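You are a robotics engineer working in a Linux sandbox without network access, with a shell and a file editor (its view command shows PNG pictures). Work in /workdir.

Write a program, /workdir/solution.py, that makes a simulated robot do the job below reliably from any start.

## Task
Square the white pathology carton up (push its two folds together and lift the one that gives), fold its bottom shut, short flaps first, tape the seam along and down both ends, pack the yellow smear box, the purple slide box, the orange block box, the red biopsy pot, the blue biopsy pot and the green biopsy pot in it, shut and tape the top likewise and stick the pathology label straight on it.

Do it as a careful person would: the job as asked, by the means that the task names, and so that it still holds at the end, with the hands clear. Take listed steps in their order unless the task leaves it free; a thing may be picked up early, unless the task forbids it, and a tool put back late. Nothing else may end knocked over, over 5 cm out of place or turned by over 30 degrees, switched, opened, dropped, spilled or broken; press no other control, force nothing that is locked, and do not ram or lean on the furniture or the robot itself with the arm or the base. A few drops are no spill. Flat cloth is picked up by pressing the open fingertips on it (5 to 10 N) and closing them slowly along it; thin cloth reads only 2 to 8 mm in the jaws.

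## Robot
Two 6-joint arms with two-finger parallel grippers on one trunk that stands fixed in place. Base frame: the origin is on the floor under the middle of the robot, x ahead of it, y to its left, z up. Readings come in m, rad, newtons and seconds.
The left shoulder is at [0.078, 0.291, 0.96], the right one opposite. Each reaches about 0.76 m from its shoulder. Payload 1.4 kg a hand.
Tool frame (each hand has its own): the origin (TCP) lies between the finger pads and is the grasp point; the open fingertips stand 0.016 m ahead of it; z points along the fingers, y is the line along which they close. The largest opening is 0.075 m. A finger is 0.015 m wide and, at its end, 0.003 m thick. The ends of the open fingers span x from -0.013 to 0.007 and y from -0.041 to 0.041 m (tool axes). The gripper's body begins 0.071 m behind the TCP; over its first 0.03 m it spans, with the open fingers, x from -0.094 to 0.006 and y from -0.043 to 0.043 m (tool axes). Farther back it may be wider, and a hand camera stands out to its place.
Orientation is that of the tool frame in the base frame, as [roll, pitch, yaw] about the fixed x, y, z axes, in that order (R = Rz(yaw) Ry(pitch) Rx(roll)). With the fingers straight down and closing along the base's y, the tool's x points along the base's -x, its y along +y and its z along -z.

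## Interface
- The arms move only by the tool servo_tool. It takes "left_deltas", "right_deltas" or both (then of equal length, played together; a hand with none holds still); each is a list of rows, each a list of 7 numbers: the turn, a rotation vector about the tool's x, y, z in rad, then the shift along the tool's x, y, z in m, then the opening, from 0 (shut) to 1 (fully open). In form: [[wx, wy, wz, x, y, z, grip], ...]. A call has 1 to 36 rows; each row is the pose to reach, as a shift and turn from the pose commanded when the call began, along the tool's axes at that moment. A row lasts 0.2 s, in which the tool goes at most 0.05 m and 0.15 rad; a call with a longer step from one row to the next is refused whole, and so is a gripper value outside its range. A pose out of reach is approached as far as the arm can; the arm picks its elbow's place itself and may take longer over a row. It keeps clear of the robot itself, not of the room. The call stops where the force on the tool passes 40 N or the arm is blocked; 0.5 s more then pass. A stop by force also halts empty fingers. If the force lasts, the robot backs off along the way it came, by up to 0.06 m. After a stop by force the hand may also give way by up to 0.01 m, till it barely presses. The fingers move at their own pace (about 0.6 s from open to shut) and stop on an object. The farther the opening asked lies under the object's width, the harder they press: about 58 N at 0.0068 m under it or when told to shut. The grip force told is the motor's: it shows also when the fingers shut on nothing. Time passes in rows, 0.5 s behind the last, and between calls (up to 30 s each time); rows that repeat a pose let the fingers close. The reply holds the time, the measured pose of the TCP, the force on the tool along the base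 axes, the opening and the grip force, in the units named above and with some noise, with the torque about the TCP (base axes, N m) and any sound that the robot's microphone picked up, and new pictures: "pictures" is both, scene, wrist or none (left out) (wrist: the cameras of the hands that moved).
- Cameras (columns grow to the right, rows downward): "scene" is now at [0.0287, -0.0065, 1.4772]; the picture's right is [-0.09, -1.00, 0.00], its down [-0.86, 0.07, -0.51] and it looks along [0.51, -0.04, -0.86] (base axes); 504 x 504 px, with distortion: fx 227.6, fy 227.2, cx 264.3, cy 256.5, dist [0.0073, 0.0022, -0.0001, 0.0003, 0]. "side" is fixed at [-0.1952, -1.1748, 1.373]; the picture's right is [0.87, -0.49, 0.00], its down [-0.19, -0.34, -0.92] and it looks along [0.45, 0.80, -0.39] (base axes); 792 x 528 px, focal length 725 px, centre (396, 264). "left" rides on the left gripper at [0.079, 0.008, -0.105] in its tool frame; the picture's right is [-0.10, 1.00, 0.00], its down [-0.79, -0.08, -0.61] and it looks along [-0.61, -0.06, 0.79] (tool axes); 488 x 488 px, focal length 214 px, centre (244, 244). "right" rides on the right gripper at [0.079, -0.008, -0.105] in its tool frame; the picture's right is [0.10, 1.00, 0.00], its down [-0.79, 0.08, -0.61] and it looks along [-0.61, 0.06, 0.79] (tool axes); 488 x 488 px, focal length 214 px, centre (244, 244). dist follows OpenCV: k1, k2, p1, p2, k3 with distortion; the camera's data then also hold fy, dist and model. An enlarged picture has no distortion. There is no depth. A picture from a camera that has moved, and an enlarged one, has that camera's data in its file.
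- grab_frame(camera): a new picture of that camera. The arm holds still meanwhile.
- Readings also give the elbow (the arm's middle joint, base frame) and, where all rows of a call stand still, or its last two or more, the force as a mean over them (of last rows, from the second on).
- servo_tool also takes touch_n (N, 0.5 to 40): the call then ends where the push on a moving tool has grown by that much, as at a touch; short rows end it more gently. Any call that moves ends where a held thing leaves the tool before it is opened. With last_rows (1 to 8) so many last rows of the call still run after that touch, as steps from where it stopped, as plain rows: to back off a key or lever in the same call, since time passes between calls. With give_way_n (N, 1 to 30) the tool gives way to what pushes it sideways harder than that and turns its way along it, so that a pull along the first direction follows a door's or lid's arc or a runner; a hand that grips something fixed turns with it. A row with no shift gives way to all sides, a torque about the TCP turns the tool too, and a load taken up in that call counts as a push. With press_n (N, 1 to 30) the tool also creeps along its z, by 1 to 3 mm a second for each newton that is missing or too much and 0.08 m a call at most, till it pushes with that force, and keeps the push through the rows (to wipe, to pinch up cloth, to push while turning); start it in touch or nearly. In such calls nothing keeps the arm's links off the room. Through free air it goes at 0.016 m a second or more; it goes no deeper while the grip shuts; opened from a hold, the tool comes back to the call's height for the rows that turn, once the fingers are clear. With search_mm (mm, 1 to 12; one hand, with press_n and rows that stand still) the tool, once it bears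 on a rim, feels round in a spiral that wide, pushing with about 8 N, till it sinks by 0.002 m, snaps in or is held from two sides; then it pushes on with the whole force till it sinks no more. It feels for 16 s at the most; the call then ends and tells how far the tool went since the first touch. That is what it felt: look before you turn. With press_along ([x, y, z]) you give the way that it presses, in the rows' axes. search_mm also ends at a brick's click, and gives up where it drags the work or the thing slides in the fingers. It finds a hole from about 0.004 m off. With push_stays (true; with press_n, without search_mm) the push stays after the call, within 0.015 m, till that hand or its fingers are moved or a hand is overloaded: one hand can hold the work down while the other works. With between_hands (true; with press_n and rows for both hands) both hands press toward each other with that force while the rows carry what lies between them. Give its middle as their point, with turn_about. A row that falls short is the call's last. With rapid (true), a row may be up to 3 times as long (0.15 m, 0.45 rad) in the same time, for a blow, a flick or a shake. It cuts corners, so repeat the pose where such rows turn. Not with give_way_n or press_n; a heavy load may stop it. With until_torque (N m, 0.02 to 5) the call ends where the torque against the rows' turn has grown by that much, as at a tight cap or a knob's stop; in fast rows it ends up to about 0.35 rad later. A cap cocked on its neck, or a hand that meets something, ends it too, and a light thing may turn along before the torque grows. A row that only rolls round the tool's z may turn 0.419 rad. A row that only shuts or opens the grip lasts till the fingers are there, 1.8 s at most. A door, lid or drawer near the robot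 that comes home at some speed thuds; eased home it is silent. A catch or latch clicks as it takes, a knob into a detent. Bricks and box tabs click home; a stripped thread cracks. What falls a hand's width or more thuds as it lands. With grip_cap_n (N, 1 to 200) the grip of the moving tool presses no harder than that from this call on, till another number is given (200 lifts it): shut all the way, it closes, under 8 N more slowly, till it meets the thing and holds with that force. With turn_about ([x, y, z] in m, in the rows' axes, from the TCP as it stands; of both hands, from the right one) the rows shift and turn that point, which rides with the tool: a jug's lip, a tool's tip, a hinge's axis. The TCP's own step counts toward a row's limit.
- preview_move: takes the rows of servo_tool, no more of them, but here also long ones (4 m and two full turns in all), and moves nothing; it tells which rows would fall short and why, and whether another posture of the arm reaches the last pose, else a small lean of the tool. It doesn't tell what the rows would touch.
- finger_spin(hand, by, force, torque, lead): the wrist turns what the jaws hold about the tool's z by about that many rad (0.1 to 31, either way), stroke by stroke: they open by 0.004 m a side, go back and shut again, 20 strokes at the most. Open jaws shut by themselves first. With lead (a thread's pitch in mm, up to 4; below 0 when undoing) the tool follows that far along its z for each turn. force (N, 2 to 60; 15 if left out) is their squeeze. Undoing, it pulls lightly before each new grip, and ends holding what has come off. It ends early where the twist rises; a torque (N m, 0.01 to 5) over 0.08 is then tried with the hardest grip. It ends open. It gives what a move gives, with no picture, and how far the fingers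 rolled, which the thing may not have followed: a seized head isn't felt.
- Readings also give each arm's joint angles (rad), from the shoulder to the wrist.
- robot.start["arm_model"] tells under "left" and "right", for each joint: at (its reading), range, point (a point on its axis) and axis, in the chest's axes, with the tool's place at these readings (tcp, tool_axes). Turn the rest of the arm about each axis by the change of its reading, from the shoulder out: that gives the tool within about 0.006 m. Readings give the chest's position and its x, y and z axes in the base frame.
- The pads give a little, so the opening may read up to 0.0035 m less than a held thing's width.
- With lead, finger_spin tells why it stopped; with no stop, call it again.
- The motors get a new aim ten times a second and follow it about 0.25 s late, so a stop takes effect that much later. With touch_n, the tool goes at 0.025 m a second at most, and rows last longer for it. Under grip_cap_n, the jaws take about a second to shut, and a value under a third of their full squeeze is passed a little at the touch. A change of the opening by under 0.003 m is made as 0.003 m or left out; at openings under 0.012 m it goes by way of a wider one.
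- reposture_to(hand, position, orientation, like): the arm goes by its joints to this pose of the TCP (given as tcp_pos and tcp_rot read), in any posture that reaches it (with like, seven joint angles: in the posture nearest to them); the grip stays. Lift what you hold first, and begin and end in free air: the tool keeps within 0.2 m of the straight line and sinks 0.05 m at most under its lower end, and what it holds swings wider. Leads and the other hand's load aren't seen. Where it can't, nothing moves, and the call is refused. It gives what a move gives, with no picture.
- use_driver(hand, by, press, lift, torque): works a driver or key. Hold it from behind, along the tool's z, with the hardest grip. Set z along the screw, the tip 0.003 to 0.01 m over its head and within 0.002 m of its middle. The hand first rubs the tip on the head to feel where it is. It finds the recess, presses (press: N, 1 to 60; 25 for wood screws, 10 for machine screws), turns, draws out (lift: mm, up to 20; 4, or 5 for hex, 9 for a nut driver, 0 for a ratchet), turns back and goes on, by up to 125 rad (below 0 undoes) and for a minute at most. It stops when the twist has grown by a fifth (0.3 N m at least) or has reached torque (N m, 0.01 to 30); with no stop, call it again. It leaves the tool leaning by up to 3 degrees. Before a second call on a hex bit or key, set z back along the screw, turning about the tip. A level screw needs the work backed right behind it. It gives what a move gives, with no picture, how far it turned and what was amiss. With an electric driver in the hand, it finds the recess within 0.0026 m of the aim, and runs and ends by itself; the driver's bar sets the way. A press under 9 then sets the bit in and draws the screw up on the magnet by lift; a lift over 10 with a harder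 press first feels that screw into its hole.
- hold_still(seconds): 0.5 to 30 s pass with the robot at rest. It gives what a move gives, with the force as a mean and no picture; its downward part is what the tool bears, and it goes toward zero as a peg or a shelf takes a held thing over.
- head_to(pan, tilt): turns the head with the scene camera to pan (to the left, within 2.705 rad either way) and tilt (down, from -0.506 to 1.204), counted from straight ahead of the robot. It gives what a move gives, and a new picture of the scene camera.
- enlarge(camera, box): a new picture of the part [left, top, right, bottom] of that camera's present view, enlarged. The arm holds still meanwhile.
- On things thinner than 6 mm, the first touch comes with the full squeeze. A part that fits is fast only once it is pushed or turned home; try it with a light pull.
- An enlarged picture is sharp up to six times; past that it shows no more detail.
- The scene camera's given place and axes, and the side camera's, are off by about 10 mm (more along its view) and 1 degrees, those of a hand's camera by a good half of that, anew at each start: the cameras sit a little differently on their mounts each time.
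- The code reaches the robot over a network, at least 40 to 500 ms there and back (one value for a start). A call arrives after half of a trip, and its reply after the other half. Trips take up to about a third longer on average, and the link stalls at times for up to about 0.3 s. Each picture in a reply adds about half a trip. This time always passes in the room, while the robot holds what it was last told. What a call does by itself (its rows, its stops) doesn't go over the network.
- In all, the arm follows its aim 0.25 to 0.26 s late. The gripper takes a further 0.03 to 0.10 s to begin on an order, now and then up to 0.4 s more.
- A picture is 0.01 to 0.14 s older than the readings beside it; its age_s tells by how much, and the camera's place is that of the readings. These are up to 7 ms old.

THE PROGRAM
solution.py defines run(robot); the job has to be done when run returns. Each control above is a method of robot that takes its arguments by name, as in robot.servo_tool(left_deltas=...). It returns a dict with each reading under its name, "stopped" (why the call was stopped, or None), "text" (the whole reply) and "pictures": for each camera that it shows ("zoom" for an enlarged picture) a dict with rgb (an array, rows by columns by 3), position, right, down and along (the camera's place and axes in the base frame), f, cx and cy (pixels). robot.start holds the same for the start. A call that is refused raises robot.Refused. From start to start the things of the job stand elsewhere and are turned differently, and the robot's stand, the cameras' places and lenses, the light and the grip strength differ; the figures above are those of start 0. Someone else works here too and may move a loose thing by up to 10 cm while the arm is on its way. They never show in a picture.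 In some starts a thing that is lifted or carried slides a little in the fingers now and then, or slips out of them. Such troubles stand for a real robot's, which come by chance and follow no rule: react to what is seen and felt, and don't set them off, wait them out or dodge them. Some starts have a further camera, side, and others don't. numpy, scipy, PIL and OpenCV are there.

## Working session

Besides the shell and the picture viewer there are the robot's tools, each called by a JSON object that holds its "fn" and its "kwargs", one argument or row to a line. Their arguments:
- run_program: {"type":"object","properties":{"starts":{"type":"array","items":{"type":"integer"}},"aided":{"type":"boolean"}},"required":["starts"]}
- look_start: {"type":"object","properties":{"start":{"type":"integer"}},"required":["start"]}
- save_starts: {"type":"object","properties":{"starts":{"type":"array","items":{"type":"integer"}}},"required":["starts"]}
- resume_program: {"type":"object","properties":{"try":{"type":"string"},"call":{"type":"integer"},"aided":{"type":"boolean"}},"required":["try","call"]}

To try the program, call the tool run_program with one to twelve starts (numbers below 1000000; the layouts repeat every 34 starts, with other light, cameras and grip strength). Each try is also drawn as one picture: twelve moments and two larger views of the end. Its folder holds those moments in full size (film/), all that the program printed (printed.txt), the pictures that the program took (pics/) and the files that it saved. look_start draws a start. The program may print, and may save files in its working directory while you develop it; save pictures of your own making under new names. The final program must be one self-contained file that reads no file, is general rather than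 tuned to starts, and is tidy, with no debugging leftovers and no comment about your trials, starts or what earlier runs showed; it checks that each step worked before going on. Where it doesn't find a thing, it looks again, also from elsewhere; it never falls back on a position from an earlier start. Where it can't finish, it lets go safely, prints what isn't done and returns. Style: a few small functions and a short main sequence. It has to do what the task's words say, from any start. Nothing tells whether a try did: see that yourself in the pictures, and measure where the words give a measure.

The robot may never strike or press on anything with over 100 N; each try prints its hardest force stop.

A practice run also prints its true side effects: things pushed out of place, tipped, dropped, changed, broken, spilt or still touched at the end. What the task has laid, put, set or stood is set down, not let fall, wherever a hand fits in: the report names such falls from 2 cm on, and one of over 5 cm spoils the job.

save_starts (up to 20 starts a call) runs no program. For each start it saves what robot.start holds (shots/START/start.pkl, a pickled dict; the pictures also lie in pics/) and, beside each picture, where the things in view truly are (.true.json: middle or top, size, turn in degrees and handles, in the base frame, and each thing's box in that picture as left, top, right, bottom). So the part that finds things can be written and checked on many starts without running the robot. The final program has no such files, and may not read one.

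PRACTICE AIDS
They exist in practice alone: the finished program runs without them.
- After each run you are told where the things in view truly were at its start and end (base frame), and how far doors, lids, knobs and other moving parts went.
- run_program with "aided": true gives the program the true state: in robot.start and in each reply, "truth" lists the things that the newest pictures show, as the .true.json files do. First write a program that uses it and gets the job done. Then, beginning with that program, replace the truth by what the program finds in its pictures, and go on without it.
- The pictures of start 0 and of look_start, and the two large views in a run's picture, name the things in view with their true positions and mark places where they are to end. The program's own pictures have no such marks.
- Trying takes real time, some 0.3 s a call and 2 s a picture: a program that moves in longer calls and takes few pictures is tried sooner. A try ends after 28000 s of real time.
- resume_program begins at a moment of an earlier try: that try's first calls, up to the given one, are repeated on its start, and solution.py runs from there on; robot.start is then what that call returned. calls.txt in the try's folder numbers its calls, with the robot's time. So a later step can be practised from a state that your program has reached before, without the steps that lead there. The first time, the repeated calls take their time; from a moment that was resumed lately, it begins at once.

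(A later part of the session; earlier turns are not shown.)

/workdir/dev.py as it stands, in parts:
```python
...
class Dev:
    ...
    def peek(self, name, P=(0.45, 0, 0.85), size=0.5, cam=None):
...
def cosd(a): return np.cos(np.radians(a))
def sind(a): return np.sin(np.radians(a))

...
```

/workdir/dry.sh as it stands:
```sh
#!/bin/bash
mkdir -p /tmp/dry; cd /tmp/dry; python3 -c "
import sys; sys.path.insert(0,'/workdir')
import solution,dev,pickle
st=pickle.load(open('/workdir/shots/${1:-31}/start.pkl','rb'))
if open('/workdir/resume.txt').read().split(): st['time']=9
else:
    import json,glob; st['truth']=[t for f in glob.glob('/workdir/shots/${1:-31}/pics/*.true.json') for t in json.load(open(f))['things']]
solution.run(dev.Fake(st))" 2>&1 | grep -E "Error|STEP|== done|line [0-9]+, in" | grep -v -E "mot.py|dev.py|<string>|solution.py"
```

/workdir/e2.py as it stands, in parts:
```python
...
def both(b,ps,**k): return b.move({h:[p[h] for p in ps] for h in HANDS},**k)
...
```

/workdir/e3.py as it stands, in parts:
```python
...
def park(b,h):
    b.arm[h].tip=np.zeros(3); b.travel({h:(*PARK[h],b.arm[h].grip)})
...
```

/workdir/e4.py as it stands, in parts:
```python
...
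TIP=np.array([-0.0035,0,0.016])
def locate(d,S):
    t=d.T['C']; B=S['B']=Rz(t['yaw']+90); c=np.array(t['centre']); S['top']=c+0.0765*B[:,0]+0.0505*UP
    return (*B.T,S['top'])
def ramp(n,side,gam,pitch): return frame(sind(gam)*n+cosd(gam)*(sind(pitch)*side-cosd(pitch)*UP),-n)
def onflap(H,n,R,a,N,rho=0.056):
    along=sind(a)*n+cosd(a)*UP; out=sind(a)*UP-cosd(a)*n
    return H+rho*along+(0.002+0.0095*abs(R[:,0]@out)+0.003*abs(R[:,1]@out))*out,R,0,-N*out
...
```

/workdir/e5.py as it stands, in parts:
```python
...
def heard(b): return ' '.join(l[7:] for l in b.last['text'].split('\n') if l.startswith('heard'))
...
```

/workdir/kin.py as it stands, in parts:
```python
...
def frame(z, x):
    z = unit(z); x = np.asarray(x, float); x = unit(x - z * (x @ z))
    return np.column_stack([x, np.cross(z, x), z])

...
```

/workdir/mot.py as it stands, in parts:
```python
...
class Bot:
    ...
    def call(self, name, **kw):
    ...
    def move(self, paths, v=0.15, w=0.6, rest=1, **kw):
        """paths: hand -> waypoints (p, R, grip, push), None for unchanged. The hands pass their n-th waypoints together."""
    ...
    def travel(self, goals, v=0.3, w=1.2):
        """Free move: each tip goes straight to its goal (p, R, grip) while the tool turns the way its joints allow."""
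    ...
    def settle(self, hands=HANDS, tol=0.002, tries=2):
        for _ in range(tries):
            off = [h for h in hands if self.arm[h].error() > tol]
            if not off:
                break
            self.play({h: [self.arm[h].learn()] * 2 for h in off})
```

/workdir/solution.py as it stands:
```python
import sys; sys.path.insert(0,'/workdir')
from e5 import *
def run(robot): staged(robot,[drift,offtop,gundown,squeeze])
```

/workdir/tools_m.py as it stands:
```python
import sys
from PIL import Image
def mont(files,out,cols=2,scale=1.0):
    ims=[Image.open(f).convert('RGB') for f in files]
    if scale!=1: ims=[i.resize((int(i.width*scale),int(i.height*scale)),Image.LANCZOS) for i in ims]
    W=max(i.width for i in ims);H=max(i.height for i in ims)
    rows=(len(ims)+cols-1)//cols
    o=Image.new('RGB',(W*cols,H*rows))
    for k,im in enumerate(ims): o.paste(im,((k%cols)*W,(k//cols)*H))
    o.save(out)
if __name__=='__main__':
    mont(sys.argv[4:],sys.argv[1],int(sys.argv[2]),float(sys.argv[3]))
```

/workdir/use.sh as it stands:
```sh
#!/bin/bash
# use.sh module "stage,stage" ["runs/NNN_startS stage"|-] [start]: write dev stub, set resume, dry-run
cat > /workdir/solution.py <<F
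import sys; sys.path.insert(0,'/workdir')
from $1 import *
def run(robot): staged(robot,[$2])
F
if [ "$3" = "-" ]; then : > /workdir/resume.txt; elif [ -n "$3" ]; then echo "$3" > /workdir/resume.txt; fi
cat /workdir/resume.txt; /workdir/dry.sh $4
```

```bash
cd /workdir; cat sheet.sh; ls runs/066_start31/ | head -30; python tools_m.py v/a.png 2 1.0 runs/066_start31/p04_s.png runs/066_start31/p07_lift.png
```

```text
#!/bin/bash
rm -f /workdir/v/a.png
# sheet.sh [glob] [cols] [scale]: montage of newest run's p*.png
d=$(ls -d /workdir/runs/* | sort -V | tail -1); cd $d; python3 /workdir/tools_m.py /workdir/v/a.png ${2:-3} ${3:-0.66} $(ls ${1:-p*}.png); echo $d; ls ${1:-p*}.png | tr '\n' ' '
calls.txt
ck_gundown.pkl
ck_offtop.pkl
ck_squeeze.pkl
film
film.png
p00_lift.pkl
p00_lift.png
p01_up.pkl
p01_up.png
p02_up.pkl
p02_up.png
p03_up.pkl
p03_up.png
p04_s.pkl
p04_s.png
p05_lift.pkl
p05_lift.png
p06_wait.pkl
p06_wait.png
p07_lift.pkl
p07_lift.png
p08_wait.pkl
p08_wait.png
pics
printed.txt
solution.py
```

View /workdir/v/a.png

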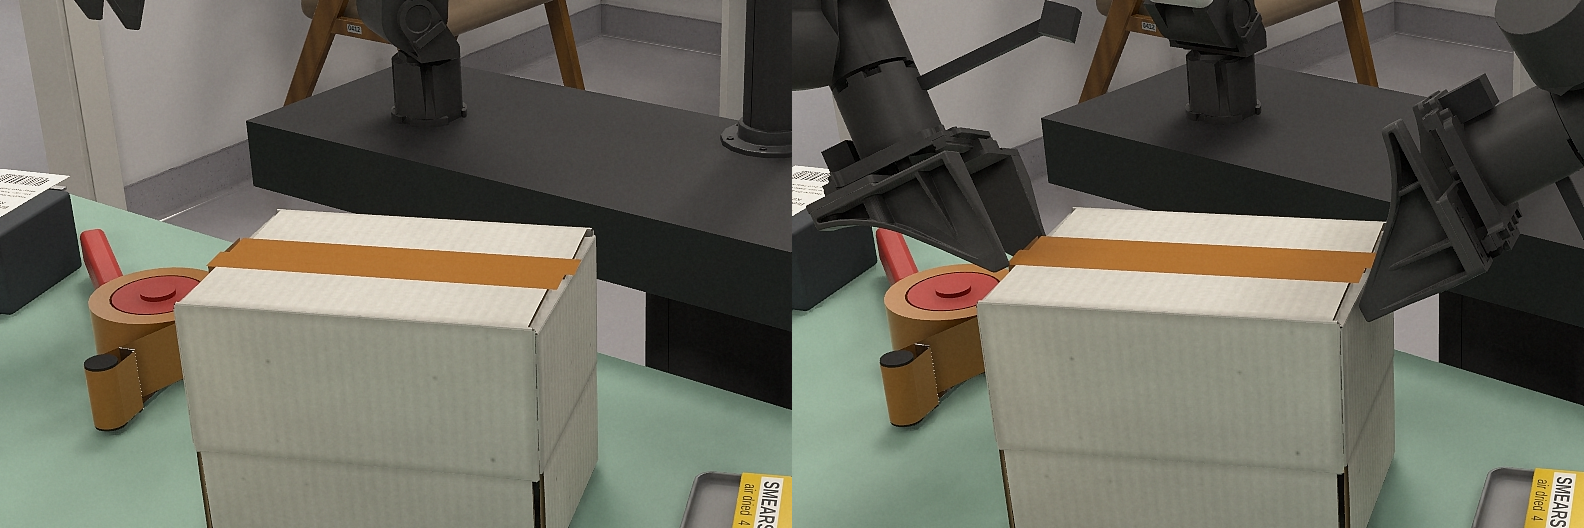

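```bash
cd /workdir
cat >> e5.py <<'E'
def squeeze(b,d,S):
    park(b,'right'); d.peek('s',S['top'],0.5)
    U,V,Z,top=locate(d,S); c=top-0.045*Z
    b.arm['left'].tip=np.array([0.003,0,0.016]); b.arm['right'].tip=np.array([-0.01,0,0.016])
    def at(dv,dz,F,gam=25,pitch=30): return {'left':(c+(0.079+dv)*U+dz*Z,ramp(-U,-V,gam,pitch)@Rz(180),0.6,-F*U),'right':(c-(0.079+dv)*U+dz*Z,ramp(U,V,56,10),1,F*U)}
    b.travel({h:p[:3] for h,p in at(0.04,0.08,0,15,50).items()}); both(b,[at(0.02,0,0)]); b.settle()
    for F in (5,10):
        both(b,[at(0,0,0),at(0,0,F)],v=0.03); both(b,[at(0,0.025,F,pitch=35)],v=0.03); rep(d,'lift',top,0.5,HANDS)
        b.call('hold_still',seconds=3); rep(d,'wait',top,0.5)
        both(b,[at(0,0,F),at(0,0,0),at(0.02,0,0)],v=0.05)
E
./use.sh e5 "gundown,squeeze" "runs/066_start31 gundown" | tail -3
```

```text
  File "/workdir/e2.py", line 3, in both
    raise ValueError(f'{self.name} cannot reach {np.round(p, 3)} {np.round(q, 2)} {miss:.3f}')
ValueError: left cannot reach [0.546 0.054 0.942] [0.21 1.19 0.39 1.3  0.76 0.63] 0.009
```

```bash
cd /workdir; sed -i "s/def at(dv,dz,F,gam=25,pitch=30): return {'left':(c+(0.079/def at(dv,dz,F,gam=20,pitch=45): return {'left':(c+(0.079/; s/at(0,0.025,F,pitch=35)/at(0,0.025,F,pitch=48)/; s/at(0.04,0.08,0,15,50)/at(0.04,0.08,0,10,60)/" e5.py; ./use.sh e5 "gundown,squeeze" "runs/066_start31 gundown" | tail -3
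```

```text
runs/066_start31 gundown
== done squeeze call 264 t 408.2
```

{"fn": "resume_program", "kwargs": {
  "try": "runs/066_start31",
  "call": 247,
  "aided": true
}}

```text
start 31: the program ran to its end; ended at 446 s after 19 calls; force stops 0; side effects: none; picture: runs/067_start31/film.png
truly, at the start (base frame, m): white pathology carton middle [0.418, -0.034, 0.742], turned -77.0 degrees; yellow smear box middle [0.347, 0.215, 0.755], turned 24.0 degrees; white pathology carton inside top [0.375, -0.044, 0.818], turned -77.0 degrees; purple slide box middle [0.283, 0.373, 0.759], turned 25.0 degrees; orange block box middle [0.315, 0.294, 0.761], turned 18.0 degrees; red biopsy pot middle [0.371, 0.408, 0.765], turned 22.0 degrees; blue biopsy pot middle [0.403, 0.33, 0.765], turned 22.0 degrees; green biopsy pot middle [0.435, 0.251, 0.765], turned 22.0 degrees; pathology label middle [0.34, -0.571, 0.815], turned -72.0 degrees; specimen tray middle [0.352, 0.309, 0.746], turned 22.0 degrees; white pathology carton left bottom flap middle [0.328, -0.019, 0.748], turned to 0.0 degrees (shut 90.0, open 0.0); white pathology carton front bottom flap middle [0.332, -0.054, 0.742], turned to 0.0 degrees (shut 90.0, open 0.0); white pathology carton left wall middle [0.41, 0.0, 0.748], turned to 2.0 degrees (shut 90.0, open 0.0); white pathology carton back bottom flap middle [0.366, -0.2, 0.751], turned to 0.0 degrees (shut 90.0, open 0.0); white pathology carton back wall middle [0.453, -0.18, 0.751], turned to 178.0 degrees (shut 90.0, open 0.0); white pathology carton left top flap middle [0.493, 0.02, 0.748], turned to 0.0 degrees (shut 90.0, open 0.0)
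truly, at the end (base frame, m): white pathology carton middle [0.369, -0.04, 0.866], turned -64.0 degrees; yellow smear box middle [0.347, 0.215, 0.755], turned 24.0 degrees; white pathology carton inside top [0.438, -0.007, 0.911], turned -64.0 degrees; purple slide box middle [0.283, 0.373, 0.759], turned 25.0 degrees; orange block box middle [0.315, 0.294, 0.761], turned 18.0 degrees; red biopsy pot middle [0.371, 0.408, 0.765], turned 22.0 degrees; blue biopsy pot middle [0.403, 0.33, 0.765], turned 22.0 degrees; green biopsy pot middle [0.435, 0.251, 0.765], turned 22.0 degrees; pathology label middle [0.34, -0.571, 0.815], turned -72.0 degrees; white pathology carton back wall middle [0.51, 0.021, 0.866], turned to 92.4 degrees (shut 90.0, open 0.0); white pathology carton back bottom flap middle [0.476, 0.005, 0.917], turned to 90.4 degrees (shut 90.0, open 0.0); white pathology carton front bottom flap middle [0.404, -0.024, 0.917], turned to 90.5 degrees (shut 90.0, open 0.0); white pathology carton front top flap middle [0.369, -0.04, 0.778], turned to 0.4 degrees (shut 90.0, open 0.0); white pathology carton back top flap middle [0.51, 0.021, 0.778], turned to 0.4 degrees (shut 90.0, open 0.0); white pathology carton left bottom flap middle [0.406, 0.057, 0.908], turned to 97.4 degrees (shut 90.0, open 0.0); white pathology carton right bottom flap middle [0.473, -0.075, 0.91], turned to 95.1 degrees (shut 90.0, open 0.0)
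truly, parts that move: white pathology carton left bottom flap turns from 90 (shut) to 0 (open) degrees: 0 at the start, 0 to 97.5 on the way, 97.4 at the end; white pathology carton front bottom flap turns from 90 (shut) to 0 (open) degrees: 0 at the start, 0 to 90.5 on the way, 90.5 at the end; white pathology carton left wall turns from 90 (shut) to 0 (open) degrees: 2 at the start, 2 to 87.6 on the way, 87.6 at the end; white pathology carton back bottom flap turns from 90 (shut) to 0 (open) degrees: 0 at the start, 0 to 90.4 on the way, 90.4 at the end; white pathology carton back wall turns from 90 (shut) to 0 (open) degrees: 178 at the start, 92.4 to 178 on the way, 92.4 at the end; white pathology carton left top flap turns from 90 (shut) to 0 (open) degrees: 0 at the start, 0 to 0 on the way, 0 at the end; white pathology carton right bottom flap turns from 90 (shut) to 0 (open) degrees: 95.2 at the start, 95.1 to 95.2 on the way, 95.1 at the end; white pathology carton right wall turns from 90 (shut) to 0 (open) degrees: 87.6 at the start, 87.6 to 87.6 on the way, 87.6 at the end
lift | l [507 26 891] e[-4 -2 -5] r[0 1 0] F[-5 -1 1] | r [370 -35 902] e[3 2 6] r[1 -1 0] F[5 2 -1] 
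    lift bbf=90 btf=0 bw=92 fbf=90 ftf=0 lbf=98 rbf=95 [0.367, -0.042, 0.868] -64.0 91
    wait bbf=90 btf=0 bw=92 fbf=90 ftf=0 lbf=98 rbf=95 [0.367, -0.041, 0.869] -64.0 91
lift | l [506 25 890] e[-5 -2 -7] r[0 1 0] F[-9 -3 1] | r [372 -35 903] e[5 2 7] r[1 -2 0] F[9 4 -1] 
    lift bbf=90 btf=0 bw=92 fbf=90 ftf=0 lbf=97 rbf=95 [0.367, -0.042, 0.872] -64.0 92
    wait bbf=90 btf=0 bw=92 fbf=90 ftf=0 lbf=97 rbf=95 [0.368, -0.041, 0.872] -64.0 92
== done squeeze call 266 t 446.2
```

```bash
cd /workdir; cat >> e5.py <<'E'
def wallfric(b,d,S):
    park(b,'right'); d.peek('s',S['top'],0.5)
    U,V,Z,top=locate(d,S); c=top-0.05*Z; a=b.arm['right']
    b.arm['left'].tip=TIP; a.tip=np.array([-0.008,0,0.016])
    Rl=ramp(-V,U,38,0); p=top+0.07*V
    b.travel({'left':(p+0.05*Z,Rl,0.8),'right':(c-0.11*U-0.03*V,ramp(U,V,56,0),1)})
    b.move({'left':[(p,),(None,None,None,-28*Z)]},v=0.05)
    for g in (1,0):
      for N in (0,8):
        p=c-(0.079+(N==0)*0.015)*U-0.03*V
        b.move({'right':[(p,None,g,0*U),(None,None,None,N*U)]},v=0.04); out=[]
        for dp in (0.025*Z,-0.025*Z,0*Z,0.03*V,-0.03*V,0*V):
            b.move({'right':[(p+dp,)]},v=0.03); out.append(ii((a.at-a.goal)@S['B']*1000))
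        print(g,N,*out)
      rep(d,'w',c,0.4); b.move({'right':[(None,None,None,0*U),(p-0.015*U,)]})
    p=top-0.04*V-0.045*U; b.move({'right':[(c-0.1*U-0.04*V+0.08*Z,),(p+0.02*Z,ramp(U,V,30,0),0)]})
    for N in (0,8):
        q=p+(N==0)*0.015*Z; b.move({'right':[(q,),(None,None,None,-N*Z)]},v=0.04); out=[]
        for dp in (0.025*V,-0.025*V,0*V):
            b.move({'right':[(q+dp,)]},v=0.03); out.append(ii((a.at-a.goal)@S['B']*1000))
        print('top',N,*out)
    rep(d,'w',c,0.4)
E
./use.sh e5 "gundown,wallfric" "runs/066_start31 gundown" | tail -3
```

```text
runs/066_start31 gundown
== done wallfric call 295 t 408.2
```

{"fn": "resume_program", "kwargs": {
  "try": "runs/066_start31",
  "call": 247,
  "aided": true
}}

```text
start 31: the program ran to its end; ended at 510 s after 48 calls; force stops 0; side effects: lab carton back bottom is still touched; lab carton front bottom is still touched; picture: runs/068_start31/film.png
truly, at the start (base frame, m): white pathology carton middle [0.418, -0.034, 0.742], turned -77.0 degrees; yellow smear box middle [0.347, 0.215, 0.755], turned 24.0 degrees; white pathology carton inside top [0.375, -0.044, 0.818], turned -77.0 degrees; purple slide box middle [0.283, 0.373, 0.759], turned 25.0 degrees; orange block box middle [0.315, 0.294, 0.761], turned 18.0 degrees; red biopsy pot middle [0.371, 0.408, 0.765], turned 22.0 degrees; blue biopsy pot middle [0.403, 0.33, 0.765], turned 22.0 degrees; green biopsy pot middle [0.435, 0.251, 0.765], turned 22.0 degrees; pathology label middle [0.34, -0.571, 0.815], turned -72.0 degrees; specimen tray middle [0.352, 0.309, 0.746], turned 22.0 degrees; white pathology carton left bottom flap middle [0.328, -0.019, 0.748], turned to 0.0 degrees (shut 90.0, open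 0.0); white pathology carton front bottom flap middle [0.332, -0.054, 0.742], turned to 0.0 degrees (shut 90.0, open 0.0); white pathology carton left wall middle [0.41, 0.0, 0.748], turned to 2.0 degrees (shut 90.0, open 0.0); white pathology carton back bottom flap middle [0.366, -0.2, 0.751], turned to 0.0 degrees (shut 90.0, open 0.0); white pathology carton back wall middle [0.453, -0.18, 0.751], turned to 178.0 degrees (shut 90.0, open 0.0); white pathology carton left top flap middle [0.493, 0.02, 0.748], turned to 0.0 degrees (shut 90.0, open 0.0)
truly, at the end (base frame, m): white pathology carton middle [0.38, -0.035, 0.866], turned -66.0 degrees; yellow smear box middle [0.347, 0.215, 0.755], turned 24.0 degrees; white pathology carton inside top [0.45, -0.004, 0.911], turned -66.0 degrees; purple slide box middle [0.283, 0.373, 0.759], turned 25.0 degrees; orange block box middle [0.315, 0.294, 0.761], turned 18.0 degrees; red biopsy pot middle [0.371, 0.408, 0.765], turned 22.0 degrees; blue biopsy pot middle [0.403, 0.33, 0.765], turned 22.0 degrees; green biopsy pot middle [0.435, 0.251, 0.765], turned 22.0 degrees; pathology label middle [0.34, -0.571, 0.815], turned -72.0 degrees; white pathology carton left bottom flap middle [0.42, 0.061, 0.906], turned to 99.4 degrees (shut 90.0, open 0.0); white pathology carton front bottom flap middle [0.415, -0.02, 0.916], turned to 90.6 degrees (shut 90.0, open 0.0); white pathology carton left wall middle [0.406, 0.096, 0.866], turned to 87.7 degrees (shut 90.0, open 0.0); white pathology carton right bottom flap middle [0.483, -0.073, 0.909], turned to 95.2 degrees (shut 90.0, open 0.0); white pathology carton back bottom flap middle [0.488, 0.007, 0.916], turned to 90.4 degrees (shut 90.0, open 0.0); white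 pathology carton right wall middle [0.497, -0.108, 0.866], turned to 87.7 degrees (shut 90.0, open 0.0); white pathology carton back wall middle [0.522, 0.022, 0.866], turned to 92.3 degrees (shut 90.0, open 0.0)
truly, parts that move: white pathology carton left bottom flap turns from 90 (shut) to 0 (open) degrees: 0 at the start, 0 to 99.4 on the way, 99.4 at the end; white pathology carton front bottom flap turns from 90 (shut) to 0 (open) degrees: 0 at the start, 0 to 90.6 on the way, 90.6 at the end; white pathology carton left wall turns from 90 (shut) to 0 (open) degrees: 2 at the start, 2 to 87.7 on the way, 87.7 at the end; white pathology carton back bottom flap turns from 90 (shut) to 0 (open) degrees: 0 at the start, 0 to 90.4 on the way, 90.4 at the end; white pathology carton back wall turns from 90 (shut) to 0 (open) degrees: 178 at the start, 92.3 to 178 on the way, 92.3 at the end; white pathology carton left top flap turns from 90 (shut) to 0 (open) degrees: 0 at the start, 0 to 0 on the way, 0 at the end; white pathology carton right wall turns from 90 (shut) to 0 (open) degrees: 87.6 at the start, 87.6 to 87.7 on the way, 87.7 at the end; white pathology carton right top flap turns from 90 (shut) to 0 (open) degrees: -0 at the start, -0 to -0 on the way, -0 at the end
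1 0 [3 -3 -1] [2 -3 -1] [3 -3 -2] [3 -3 1] [2 -2 -2] [3 -3 1]
1 8 [14 -3 11] [15 -2 13] [15 -3 13] [15 -2 16] [17 -2 15] [17 -2 18]
    w bbf=90 fbf=91 ftf=-7 lbf=98 lw=88 rbf=95 rw=88 [0.381, -0.034, 0.866] -66.0 90
0 0 [3 -3 -1] [1 -4 0] [3 -4 -1] [4 -3 0] [1 -2 -2] [3 -3 0]
0 8 [16 -3 14] [16 -2 17] [16 -3 14] [16 0 16] [17 -1 15] [16 -2 19]
    w bbf=90 fbf=91 ftf=-7 lbf=99 lw=88 rbf=95 rw=88 [0.381, -0.035, 0.866] -66.0 90
top 0 [3 -3 2] [3 -1 -4] [2 -3 -1]
top 8 [2 -25 10] [3 19 9] [2 -3 9]
    w bbf=90 bw=92 fbf=91 lbf=99 lw=88 rbf=95 rw=88 [0.38, -0.035, 0.866] -66.0 90
== done wallfric call 295 t 509.9
```

```bash
cd /workdir
cat >> e5.py <<'E'
def topple(b,d,S):
    park(b,'right'); d.peek('s',S['top'],0.5)
    U,V,Z,top=locate(d,S); a=b.arm['right']; a.tip=TIP
    R=ramp(U,V,30,0); p=top+0.062*U+0.003*Z
    b.travel({'right':(p+0.03*Z,R,1)}); b.settle(['right']); b.move({'right':[(p,),(None,None,None,-3*Z)]},v=0.04)
    for du,dz in ((0.015,0),(0.03,0),(0.04,-0.01),(0.04,-0.02),(0.04,-0.03),(0.04,-0.045)):
        b.move({'right':[(p+du*U+dz*Z,)]},v=0.03); rep(d,'t',top-0.06*Z+0.05*U,0.5,['right']); print(heard(b))
    b.move({'right':[(None,None,None,0*Z),(p+0.05*Z,)]}); rep(d,'t',top-0.06*Z+0.05*U,0.5,['right'])
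E
./use.sh e5 "gundown,topple" "runs/066_start31 gundown" | tail -3
```

```text
runs/066_start31 gundown
== done topple call 266 t 408.2
```

{"fn": "resume_program", "kwargs": {
  "try": "runs/066_start31",
  "call": 247,
  "aided": true
}}

```text
start 31: the program ran to its end; ended at 436 s after 21 calls; force stops 0; side effects: none; picture: runs/069_start31/film.png
truly, at the start (base frame, m): white pathology carton middle [0.418, -0.034, 0.742], turned -77.0 degrees; yellow smear box middle [0.347, 0.215, 0.755], turned 24.0 degrees; white pathology carton inside top [0.375, -0.044, 0.818], turned -77.0 degrees; purple slide box middle [0.283, 0.373, 0.759], turned 25.0 degrees; orange block box middle [0.315, 0.294, 0.761], turned 18.0 degrees; red biopsy pot middle [0.371, 0.408, 0.765], turned 22.0 degrees; blue biopsy pot middle [0.403, 0.33, 0.765], turned 22.0 degrees; green biopsy pot middle [0.435, 0.251, 0.765], turned 22.0 degrees; pathology label middle [0.34, -0.571, 0.815], turned -72.0 degrees; specimen tray middle [0.352, 0.309, 0.746], turned 22.0 degrees; white pathology carton left bottom flap middle [0.328, -0.019, 0.748], turned to 0.0 degrees (shut 90.0, open 0.0); white pathology carton front bottom flap middle [0.332, -0.054, 0.742], turned to 0.0 degrees (shut 90.0, open 0.0); white pathology carton left wall middle [0.41, 0.0, 0.748], turned to 2.0 degrees (shut 90.0, open 0.0); white pathology carton back bottom flap middle [0.366, -0.2, 0.751], turned to 0.0 degrees (shut 90.0, open 0.0); white pathology carton back wall middle [0.453, -0.18, 0.751], turned to 178.0 degrees (shut 90.0, open 0.0); white pathology carton left top flap middle [0.493, 0.02, 0.748], turned to 0.0 degrees (shut 90.0, open 0.0)
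truly, at the end (base frame, m): white pathology carton middle [0.344, -0.049, 0.866], turned -66.0 degrees; yellow smear box middle [0.347, 0.215, 0.755], turned 24.0 degrees; white pathology carton inside top [0.414, -0.017, 0.911], turned -66.0 degrees; purple slide box middle [0.283, 0.373, 0.759], turned 25.0 degrees; orange block box middle [0.315, 0.294, 0.761], turned 18.0 degrees; red biopsy pot middle [0.371, 0.408, 0.765], turned 22.0 degrees; blue biopsy pot middle [0.403, 0.33, 0.765], turned 22.0 degrees; green biopsy pot middle [0.435, 0.251, 0.765], turned 22.0 degrees; pathology label middle [0.34, -0.571, 0.815], turned -72.0 degrees; white pathology carton back bottom flap middle [0.452, -0.007, 0.917], turned to 90.4 degrees (shut 90.0, open 0.0); white pathology carton back wall middle [0.487, 0.008, 0.866], turned to 92.4 degrees (shut 90.0, open 0.0); white pathology carton right bottom flap middle [0.447, -0.087, 0.91], turned to 94.7 degrees (shut 90.0, open 0.0); white pathology carton left bottom flap middle [0.384, 0.047, 0.909], turned to 97.1 degrees (shut 90.0, open 0.0); white pathology carton front bottom flap middle [0.379, -0.033, 0.917], turned to 90.5 degrees (shut 90.0, open 0.0); white pathology carton left wall middle [0.37, 0.082, 0.866], turned to 87.6 degrees (shut 90.0, open 0.0); white pathology carton right wall middle [0.461, -0.122, 0.866], turned to 87.6 degrees (shut 90.0, open 0.0)
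truly, parts that move: white pathology carton left bottom flap turns from 90 (shut) to 0 (open) degrees: 0 at the start, 0 to 97.5 on the way, 97.1 at the end; white pathology carton front bottom flap turns from 90 (shut) to 0 (open) degrees: 0 at the start, 0 to 90.5 on the way, 90.5 at the end; white pathology carton left wall turns from 90 (shut) to 0 (open) degrees: 2 at the start, 2 to 87.6 on the way, 87.6 at the end; white pathology carton back bottom flap turns from 90 (shut) to 0 (open) degrees: 0 at the start, 0 to 90.4 on the way, 90.4 at the end; white pathology carton back wall turns from 90 (shut) to 0 (open) degrees: 178 at the start, 92.4 to 178 on the way, 92.4 at the end; white pathology carton left top flap turns from 90 (shut) to 0 (open) degrees: 0 at the start, 0 to 0 on the way, 0 at the end; white pathology carton right wall turns from 90 (shut) to 0 (open) degrees: 87.6 at the start, 87.6 to 87.6 on the way, 87.6 at the end; white pathology carton right top flap turns from 90 (shut) to 0 (open) degrees: -0 at the start, -0 to -0 on the way, -0 at the end
t | r [512 25 928] e[3 -2 9] r[-1 -1 0] F[1 1 -5] 
    t bbf=90 bw=92 fbf=90 lbf=98 lw=88 rbf=95 rw=88 [0.386, -0.029, 0.881] -66.0 96

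t | r [529 32 928] e[6 -1 9] r[0 -2 0] F[0 1 -5] 
    t bbf=90 bw=92 fbf=90 lbf=98 lw=88 rbf=95 rw=88 [0.399, -0.023, 0.894] -66.0 102

t | r [539 37 926] e[7 1 16] r[0 -3 0] F[0 1 -6] 
    t bbf=90 bw=92 fbf=90 lbf=97 lw=88 rbf=95 rw=88 [0.404, -0.021, 0.897] -66.0 104

t | r [533 35 900] e[1 -1 0] r[0 0 1] F[0 0 -3] 
    t bbf=90 btf=1 bw=92 fbf=90 lbf=97 rbf=95 rw=88 [0.357, -0.044, 0.866] -65.0 90

t | r [525 30 877] e[-7 -7 -12] r[-2 2 1] F[0 0 -1] 
    t bbf=90 btf=-0 bw=92 fbf=90 lbf=97 rbf=95 rw=88 [0.349, -0.047, 0.866] -66.0 90

t | r [526 31 865] e[-6 -6 -10] r[-2 2 1] F[0 0 -2] 
    t bbf=90 btf=-0 bw=92 fbf=90 lbf=97 rbf=95 rw=88 [0.344, -0.049, 0.866] -66.0 90

t | r [495 20 956] e[0 0 -14] r[-1 1 -1] F[-1 -1 3] 
    t bbf=90 bw=92 fbf=90 lbf=97 lw=88 rbf=95 rw=88 [0.344, -0.049, 0.866] -66.0 90
== done topple call 268 t 435.6
```

```bash
cd /workdir
cat >> e5.py <<'E'
def padfric(b,d,S):
    park(b,'right'); d.peek('s',S['top'],0.5)
    U,V,Z,top=locate(d,S); c=top-0.025*Z; a=b.arm['right']
    b.arm['left'].tip=TIP
    Rl=ramp(-V,U,38,0); p=top+0.08*V
    def pose(beta):
        R=frame(sind(beta)*U-cosd(beta)*Z,V); a.tip=np.array([-0.003,-0.0375*np.sign(R[2,1]),0.016]); return R
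    b.travel({'left':(p+0.05*Z,Rl,0.8),'right':(c-0.12*U-0.06*V+0.02*Z,pose(35),1)})
    b.move({'left':[(p,),(None,None,None,-28*Z)]},v=0.05)
    for beta in (35,55):
      for N in (0,5):
        p=c-(0.079+(N==0)*0.015)*U-0.06*V
        b.move({'right':[(p,pose(beta),1,0*U),(None,None,None,N*U)]},v=0.04); out=[]
        for dp in (0.025*V,-0.025*V,0*V,0.015*Z,-0.01*Z):
            b.move({'right':[(p+dp,)]},v=0.03); out.append(ii((a.at-a.goal)@S['B']*1000))
        print(beta,N,*out)
      rep(d,'w',c,0.4); b.move({'right':[(None,None,None,0*U),(p-0.015*U,)]})
E
./use.sh e5 "gundown,padfric" "runs/066_start31 gundown" | tail -3
```

```text
runs/066_start31 gundown
== done padfric call 281 t 408.2
```

{"fn": "resume_program", "kwargs": {
  "try": "runs/066_start31",
  "call": 247,
  "aided": true
}}

```text
start 31: the program ran to its end; ended at 477 s after 34 calls; force stops 0; side effects: lab carton back bottom is still touched; lab carton front bottom is still touched; picture: runs/070_start31/film.png
truly, at the start (base frame, m): white pathology carton middle [0.418, -0.034, 0.742], turned -77.0 degrees; yellow smear box middle [0.347, 0.215, 0.755], turned 24.0 degrees; white pathology carton inside top [0.375, -0.044, 0.818], turned -77.0 degrees; purple slide box middle [0.283, 0.373, 0.759], turned 25.0 degrees; orange block box middle [0.315, 0.294, 0.761], turned 18.0 degrees; red biopsy pot middle [0.371, 0.408, 0.765], turned 22.0 degrees; blue biopsy pot middle [0.403, 0.33, 0.765], turned 22.0 degrees; green biopsy pot middle [0.435, 0.251, 0.765], turned 22.0 degrees; pathology label middle [0.34, -0.571, 0.815], turned -72.0 degrees; specimen tray middle [0.352, 0.309, 0.746], turned 22.0 degrees; white pathology carton left bottom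 flap middle [0.328, -0.019, 0.748], turned to 0.0 degrees (shut 90.0, open 0.0); white pathology carton front bottom flap middle [0.332, -0.054, 0.742], turned to 0.0 degrees (shut 90.0, open 0.0); white pathology carton left wall middle [0.41, 0.0, 0.748], turned to 2.0 degrees (shut 90.0, open 0.0); white pathology carton back bottom flap middle [0.366, -0.2, 0.751], turned to 0.0 degrees (shut 90.0, open 0.0); white pathology carton back wall middle [0.453, -0.18, 0.751], turned to 178.0 degrees (shut 90.0, open 0.0); white pathology carton left top flap middle [0.493, 0.02, 0.748], turned to 0.0 degrees (shut 90.0, open 0.0)
truly, at the end (base frame, m): white pathology carton middle [0.379, -0.038, 0.866], turned -66.0 degrees; yellow smear box middle [0.347, 0.215, 0.755], turned 24.0 degrees; white pathology carton inside top [0.449, -0.007, 0.911], turned -66.0 degrees; purple slide box middle [0.283, 0.373, 0.759], turned 25.0 degrees; orange block box middle [0.315, 0.294, 0.761], turned 18.0 degrees; red biopsy pot middle [0.371, 0.408, 0.765], turned 22.0 degrees; blue biopsy pot middle [0.403, 0.33, 0.765], turned 22.0 degrees; green biopsy pot middle [0.435, 0.251, 0.765], turned 22.0 degrees; pathology label middle [0.34, -0.571, 0.815], turned -72.0 degrees; white pathology carton left bottom flap middle [0.419, 0.057, 0.907], turned to 98.3 degrees (shut 90.0, open 0.0); white pathology carton left wall middle [0.405, 0.092, 0.866], turned to 87.7 degrees (shut 90.0, open 0.0); white pathology carton front bottom flap middle [0.414, -0.023, 0.917], turned to 90.6 degrees (shut 90.0, open 0.0); white pathology carton right bottom flap middle [0.482, -0.076, 0.91], turned to 95.2 degrees (shut 90.0, open 0.0); white pathology carton back bottom flap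 middle [0.487, 0.003, 0.917], turned to 90.4 degrees (shut 90.0, open 0.0); white pathology carton right wall middle [0.496, -0.112, 0.866], turned to 87.7 degrees (shut 90.0, open 0.0); white pathology carton back wall middle [0.522, 0.019, 0.866], turned to 92.3 degrees (shut 90.0, open 0.0)
truly, parts that move: white pathology carton left bottom flap turns from 90 (shut) to 0 (open) degrees: 0 at the start, 0 to 98.3 on the way, 98.3 at the end; white pathology carton front bottom flap turns from 90 (shut) to 0 (open) degrees: 0 at the start, 0 to 90.6 on the way, 90.6 at the end; white pathology carton left wall turns from 90 (shut) to 0 (open) degrees: 2 at the start, 2 to 87.7 on the way, 87.7 at the end; white pathology carton back bottom flap turns from 90 (shut) to 0 (open) degrees: 0 at the start, 0 to 90.4 on the way, 90.4 at the end; white pathology carton back wall turns from 90 (shut) to 0 (open) degrees: 178 at the start, 92.3 to 178 on the way, 92.3 at the end; white pathology carton left top flap turns from 90 (shut) to 0 (open) degrees: 0 at the start, 0 to 0 on the way, 0 at the end; white pathology carton right wall turns from 90 (shut) to 0 (open) degrees: 87.6 at the start, 87.6 to 87.7 on the way, 87.7 at the end; white pathology carton right top flap turns from 90 (shut) to 0 (open) degrees: -0 at the start, -0 to -0 on the way, -0 at the end
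35 0 [1 -3 -1] [2 -3 -2] [2 -4 -2] [2 -4 -3] [3 -3 2]
35 5 [10 -20 3] [12 6 7] [15 -14 6] [14 -12 -2] [16 -10 14]
    w bbf=90 bw=92 fbf=91 lbf=98 lw=88 rbf=95 rw=88 [0.382, -0.037, 0.866] -66.0 90
55 0 [2 -4 0] [3 -2 -1] [3 -3 -1] [2 -3 -2] [2 -3 0]
55 5 [14 -7 14] [15 -5 12] [15 -7 13] [19 -6 19] [32 -5 40]
    w bbf=90 bw=92 fbf=91 lbf=98 lw=88 rbf=95 rw=88 [0.38, -0.038, 0.866] -66.0 90
== done padfric call 281 t 476.6
```

```bash
cd /workdir
cat > e6.py <<'E'
from e5 import *
def straddle(B,s,psi,beta=32):
    U,V,Z=B.T; return frame(-s*sind(beta)*V+cosd(beta)*(sind(psi)*U-cosd(psi)*Z),-cosd(psi)*U-sind(psi)*Z)
def tipover(b,d,S):
    park(b,'right'); d.peek('s',S['top'],0.5)
    U,V,Z,top=locate(d,S); B=S['B']; G=top-0.058*U-0.018*Z
    for h,s in ENDS: b.arm[h].tip=np.array([-0.003,s*0.0375,0.016])
    def at(B,G,psi,gap,F): return {h:(G+s*(0.113+gap)*B[:,1],straddle(B,s,psi),1,-s*F*B[:,1]) for h,s in ENDS}
    b.travel({h:p[:3] for h,p in at(B,G+0.05*Z-0.02*U,55,0.03,0).items()}); both(b,[at(B,G,62,0.015,0)]); b.settle()
    both(b,[at(B,G,62,0,0),at(B,G,62,0,5)],v=0.03); rep(d,'sq',top,0.5,HANDS)
    th0=np.degrees(np.arctan2(U[1],U[0])); th1=8; foot1=np.array([0.36,0,TABLE]); B1=Rz(th1)
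    def grip(al): return foot1+0.21*(sind(al-40)*B1[:,0]+cosd(al-40)*Z)
    G1=grip(54); path=[]
    for t in np.linspace(0,1,7)[1:]:
        p=G+(G1-G)*t; p[2]=grip(min(54*t,40))[2]+0.012
        path.append(at(Rz(th0+(th1-th0)*t),p,62-47*t,0,5))
    both(b,path[:3],v=0.05); rep(d,'half',top,0.5,HANDS); both(b,path[3:],v=0.05); rep(d,'hang',top,0.5,HANDS)
    both(b,[at(B1,grip(al),15,0,5) for al in (54,63,72)],v=0.05); rep(d,'low',top,0.5,HANDS)
    both(b,[at(B1,grip(al),15,0,5) for al in (81,90)],v=0.05); rep(d,'down',top,0.5,HANDS)
    G=grip(90); both(b,[at(B1,G,15,0,0),at(B1,G,15,0.02,0),at(B1,G+0.07*Z,35,0.04,0)],v=0.08); rep(d,'free',top,0.5)
E
./use.sh e6 "gundown,tipover" "runs/066_start31 gundown" | tail -3
```

```text
runs/066_start31 gundown
== done tipover call 264 t 408.2
```

{"fn": "resume_program", "kwargs": {
  "try": "runs/066_start31",
  "call": 247,
  "aided": true
}}

```text
start 31: the program ran to its end; ended at 437 s after 17 calls; force stops 1, the hardest at 40 N; side effects: none; picture: runs/071_start31/film.png
truly, at the start (base frame, m): white pathology carton middle [0.418, -0.034, 0.742], turned -77.0 degrees; yellow smear box middle [0.347, 0.215, 0.755], turned 24.0 degrees; white pathology carton inside top [0.375, -0.044, 0.818], turned -77.0 degrees; purple slide box middle [0.283, 0.373, 0.759], turned 25.0 degrees; orange block box middle [0.315, 0.294, 0.761], turned 18.0 degrees; red biopsy pot middle [0.371, 0.408, 0.765], turned 22.0 degrees; blue biopsy pot middle [0.403, 0.33, 0.765], turned 22.0 degrees; green biopsy pot middle [0.435, 0.251, 0.765], turned 22.0 degrees; pathology label middle [0.34, -0.571, 0.815], turned -72.0 degrees; specimen tray middle [0.352, 0.309, 0.746], turned 22.0 degrees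; white pathology carton left bottom flap middle [0.328, -0.019, 0.748], turned to 0.0 degrees (shut 90.0, open 0.0); white pathology carton front bottom flap middle [0.332, -0.054, 0.742], turned to 0.0 degrees (shut 90.0, open 0.0); white pathology carton left wall middle [0.41, 0.0, 0.748], turned to 2.0 degrees (shut 90.0, open 0.0); white pathology carton back bottom flap middle [0.366, -0.2, 0.751], turned to 0.0 degrees (shut 90.0, open 0.0); white pathology carton back wall middle [0.453, -0.18, 0.751], turned to 178.0 degrees (shut 90.0, open 0.0); white pathology carton left top flap middle [0.493, 0.02, 0.748], turned to 0.0 degrees (shut 90.0, open 0.0)
truly, at the end (base frame, m): white pathology carton middle [0.481, 0.014, 0.895], turned -81.0 degrees; yellow smear box middle [0.347, 0.215, 0.755], turned 24.0 degrees; white pathology carton inside top [0.525, 0.021, 0.819], turned -81.0 degrees; purple slide box middle [0.283, 0.373, 0.759], turned 25.0 degrees; orange block box middle [0.315, 0.294, 0.761], turned 18.0 degrees; red biopsy pot middle [0.371, 0.408, 0.765], turned 22.0 degrees; blue biopsy pot middle [0.403, 0.33, 0.765], turned 22.0 degrees; green biopsy pot middle [0.435, 0.251, 0.765], turned 22.0 degrees; pathology label middle [0.34, -0.571, 0.815], turned -72.0 degrees; white pathology carton left wall middle [0.464, 0.122, 0.818], turned to 87.6 degrees (shut 90.0, open 0.0); white pathology carton right wall middle [0.499, -0.099, 0.819], turned to 87.6 degrees (shut 90.0, open 0.0); white pathology carton left bottom flap middle [0.512, 0.091, 0.82], turned to 96.4 degrees (shut 90.0, open 0.0); white pathology carton right bottom flap middle [0.536, -0.055, 0.817], turned to 93.7 degrees (shut 90.0, open 0.0); white pathology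 carton front bottom flap middle [0.53, 0.022, 0.857], turned to 90.5 degrees (shut 90.0, open 0.0); white pathology carton left top flap middle [0.38, 0.108, 0.818], turned to 0.0 degrees (shut 90.0, open 0.0); white pathology carton front top flap middle [0.393, 0.0, 0.895], turned to 0.4 degrees (shut 90.0, open 0.0)
truly, parts that move: white pathology carton left bottom flap turns from 90 (shut) to 0 (open) degrees: 0 at the start, 0 to 97.5 on the way, 96.4 at the end; white pathology carton front bottom flap turns from 90 (shut) to 0 (open) degrees: 0 at the start, 0 to 90.5 on the way, 90.5 at the end; white pathology carton left wall turns from 90 (shut) to 0 (open) degrees: 2 at the start, 2 to 87.6 on the way, 87.6 at the end; white pathology carton back bottom flap turns from 90 (shut) to 0 (open) degrees: 0 at the start, 0 to 90.4 on the way, 90.4 at the end; white pathology carton back wall turns from 90 (shut) to 0 (open) degrees: 178 at the start, 178 to 178 on the way, 178 at the end; white pathology carton left top flap turns from 90 (shut) to 0 (open) degrees: 0 at the start, 0 to 0 on the way, 0 at the end; white pathology carton right wall turns from 90 (shut) to 0 (open) degrees: 87.6 at the start, 87.6 to 87.6 on the way, 87.6 at the end; white pathology carton right top flap turns from 90 (shut) to 0 (open) degrees: -0 at the start, -0 to -0 on the way, -0 at the end
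   NOTE 252 ["stopped in row 3 (left hand): the force on the tool passed its limit at 40 N (the readings are from after the stop) (hand on the robot's body); the commanded pose is now the measured one"]
sq | l [337 70 899] e[-3 -5 0] r[-1 1 -1] F[2 -5 1] | r [427 -129 903] e[-5 3 4] r[0 2 1] F[0 6 1] 
    sq fbf=90 ftf=0 lbf=98 ltf=0 lw=88 rbf=95 rw=88 [0.368, -0.034, 0.867] -67.0 90
half | l [365 95 956] e[-2 -3 -1] r[-1 1 -1] F[1 -5 0] | r [426 -116 965] e[-3 4 8] r[1 0 1] F[1 7 -2] 
    half fbf=90 ftf=0 lbf=97 ltf=0 lw=88 rbf=94 rw=88 [0.36, -0.019, 0.946] -75.0 147
hang | l [393 115 962] e[-2 -4 0] r[-1 1 -1] F[1 -5 0] | r [426 -101 972] e[0 4 10] r[1 0 1] F[0 6 -1] 
    hang fbf=90 ftf=0 lbf=97 ltf=0 lw=88 rbf=94 rw=88 [0.372, 0.002, 0.961] -82.0 156
low | l [447 124 918] e[-7 -4 0] r[-1 1 0] F[1 -5 0] | r [484 -91 930] e[-2 5 12] r[0 0 1] F[1 5 0] 
    low fbf=90 ftf=0 lbf=97 ltf=0 lw=88 rbf=94 rw=88 [0.43, 0.011, 0.923] -82.0 166
down | l [496 127 887] e[-8 -8 12] r[-2 1 -1] F[3 -5 -3] | r [536 -86 892] e[1 3 17] r[0 -1 1] F[1 6 -1] 
    down fbf=90 ftf=0 lbf=97 ltf=0 lw=88 rbf=94 rw=88 [0.481, 0.014, 0.896] -81.0 179
    free fbf=90 ftf=0 lbf=96 ltf=0 lw=88 rbf=94 rw=88 [0.481, 0.014, 0.895] -81.0 180
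== done tipover call 264 t 437.0
```

```bash
cd /workdir
cat >> e6.py <<'E'
def creep(b,d,S):
    U,V,Z,top=locate(d,S)
    def at(a,N,dz=0): return {h:onflap(top+0.012*U+s*0.1115*V+dz*Z,-s*V,ramp(-s*V,U,np.interp(a,[110,135,160],[38,32,19]),15),a,N,0.06) for h,s in ENDS}
    both(b,[at(70,0,0.02)]); b.settle()
    dn=[at(a,N) for a,N in ((90,3),(105,4),(120,5),(130,5.5))]; up=[at(a,0) for a in (110,90,70,55)]
    both(b,dn,v=0.05,rest=2); rep(d,'over',top); both(b,up,v=0.1); rep(d,'rest',top)
    both(b,dn,v=0.05,rest=2); b.call('hold_still',seconds=30); rep(d,'over30',top); both(b,up,v=0.1); rep(d,'rest',top)
    both(b,(dn+up)*4+dn,v=0.1); rep(d,'cycled',top); both(b,up,v=0.1); rep(d,'rest',top)
    b.call('hold_still',seconds=30); rep(d,'later',top)
E
./use.sh e6 "shorts,creep" "runs/048_start31 shorts" | tail -3
```

```text
runs/048_start31 shorts
== done creep call 92 t 143.9
```

{"fn": "resume_program", "kwargs": {
  "try": "runs/048_start31",
  "call": 75,
  "aided": true
}}

```text
start 31: the program ran to its end; ended at 239 s after 19 calls; force stops 0; side effects: none; picture: runs/072_start31/film.png
truly, at the start (base frame, m): white pathology carton middle [0.418, -0.034, 0.742], turned -77.0 degrees; yellow smear box middle [0.347, 0.215, 0.755], turned 24.0 degrees; white pathology carton inside top [0.375, -0.044, 0.818], turned -77.0 degrees; purple slide box middle [0.283, 0.373, 0.759], turned 25.0 degrees; orange block box middle [0.315, 0.294, 0.761], turned 18.0 degrees; red biopsy pot middle [0.371, 0.408, 0.765], turned 22.0 degrees; blue biopsy pot middle [0.403, 0.33, 0.765], turned 22.0 degrees; green biopsy pot middle [0.435, 0.251, 0.765], turned 22.0 degrees; pathology label middle [0.34, -0.571, 0.815], turned -72.0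 degrees; specimen tray middle [0.352, 0.309, 0.746], turned 22.0 degrees; white pathology carton left bottom flap middle [0.328, -0.019, 0.748], turned to 0.0 degrees (shut 90.0, open 0.0); white pathology carton front bottom flap middle [0.332, -0.054, 0.742], turned to 0.0 degrees (shut 90.0, open 0.0); white pathology carton left wall middle [0.41, 0.0, 0.748], turned to 2.0 degrees (shut 90.0, open 0.0); white pathology carton back bottom flap middle [0.366, -0.2, 0.751], turned to 0.0 degrees (shut 90.0, open 0.0); white pathology carton back wall middle [0.453, -0.18, 0.751], turned to 178.0 degrees (shut 90.0, open 0.0); white pathology carton left top flap middle [0.493, 0.02, 0.748], turned to 0.0 degrees (shut 90.0, open 0.0)
truly, at the end (base frame, m): white pathology carton middle [0.33, -0.033, 0.866], turned -70.0 degrees; yellow smear box middle [0.347, 0.215, 0.755], turned 24.0 degrees; white pathology carton inside top [0.402, -0.007, 0.911], turned -70.0 degrees; purple slide box middle [0.283, 0.373, 0.759], turned 25.0 degrees; orange block box middle [0.315, 0.294, 0.761], turned 18.0 degrees; red biopsy pot middle [0.371, 0.408, 0.765], turned 22.0 degrees; blue biopsy pot middle [0.403, 0.33, 0.765], turned 22.0 degrees; green biopsy pot middle [0.435, 0.251, 0.765], turned 22.0 degrees; pathology label middle [0.34, -0.571, 0.815], turned -72.0 degrees; white pathology carton left bottom flap middle [0.376, 0.059, 0.908], turned to 97.4 degrees (shut 90.0, open 0.0); white pathology carton right bottom flap middle [0.43, -0.079, 0.908], turned to 97.3 degrees (shut 90.0, open 0.0); white pathology carton back bottom flap middle [0.477, 0.013, 0.955], turned to -1.1 degrees (shut 90.0, open 0.0); white pathology carton left wall middle [0.365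, 0.095, 0.866], turned to 87.4 degrees (shut 90.0, open 0.0); white pathology carton right wall middle [0.442, -0.115, 0.866], turned to 87.4 degrees (shut 90.0, open 0.0); white pathology carton front bottom flap middle [0.329, -0.034, 0.955], turned to -1.4 degrees (shut 90.0, open 0.0); white pathology carton back wall middle [0.476, 0.013, 0.866], turned to 92.6 degrees (shut 90.0, open 0.0)
truly, parts that move: white pathology carton left bottom flap turns from 90 (shut) to 0 (open) degrees: 0 at the start, 0 to 149.3 on the way, 97.4 at the end; white pathology carton front bottom flap turns from 90 (shut) to 0 (open) degrees: 0 at the start, -2.6 to 0 on the way, -1.4 at the end; white pathology carton left wall turns from 90 (shut) to 0 (open) degrees: 2 at the start, 2 to 135 on the way, 87.4 at the end; white pathology carton back bottom flap turns from 90 (shut) to 0 (open) degrees: 0 at the start, -12 to 4.2 on the way, -1.1 at the end; white pathology carton back wall turns from 90 (shut) to 0 (open) degrees: 178 at the start, 45 to 178 on the way, 92.6 at the end; white pathology carton left top flap turns from 90 (shut) to 0 (open) degrees: 0 at the start, 0 to 0 on the way, 0 at the end; white pathology carton right top flap turns from 90 (shut) to 0 (open) degrees: -0 at the start, -0 to -0 on the way, -0 at the end; white pathology carton back top flap turns from 90 (shut) to 0 (open) degrees: 0 at the start, 0 to 0.9 on the way, 0.9 at the end
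    over bbf=-1 bw=92 lbf=148 ltf=0 lw=88 rtf=-0 rw=88 [0.332, -0.036, 0.866] -70.0 90
    rest bbf=-1 bw=92 fbf=-2 lbf=84 ltf=0 lw=88 rw=88 [0.332, -0.036, 0.866] -70.0 90
    over30 bbf=-1 bw=92 lbf=149 ltf=0 lw=88 rtf=-0 rw=88 [0.332, -0.036, 0.866] -70.0 90
    rest bbf=-1 bw=92 fbf=-1 lbf=91 ltf=0 lw=88 rw=88 [0.332, -0.036, 0.866] -70.0 90
    cycled bbf=-1 bw=93 lbf=149 ltf=0 lw=87 rtf=-0 rw=87 [0.329, -0.034, 0.866] -70.0 90
    rest bbf=-1 bw=93 fbf=-1 lbf=97 ltf=0 lw=87 rw=87 [0.33, -0.033, 0.866] -70.0 90
    later bbf=-1 bw=93 fbf=-1 lbf=97 ltf=0 lw=87 rw=87 [0.33, -0.033, 0.866] -70.0 90
== done creep call 94 t 238.2
```

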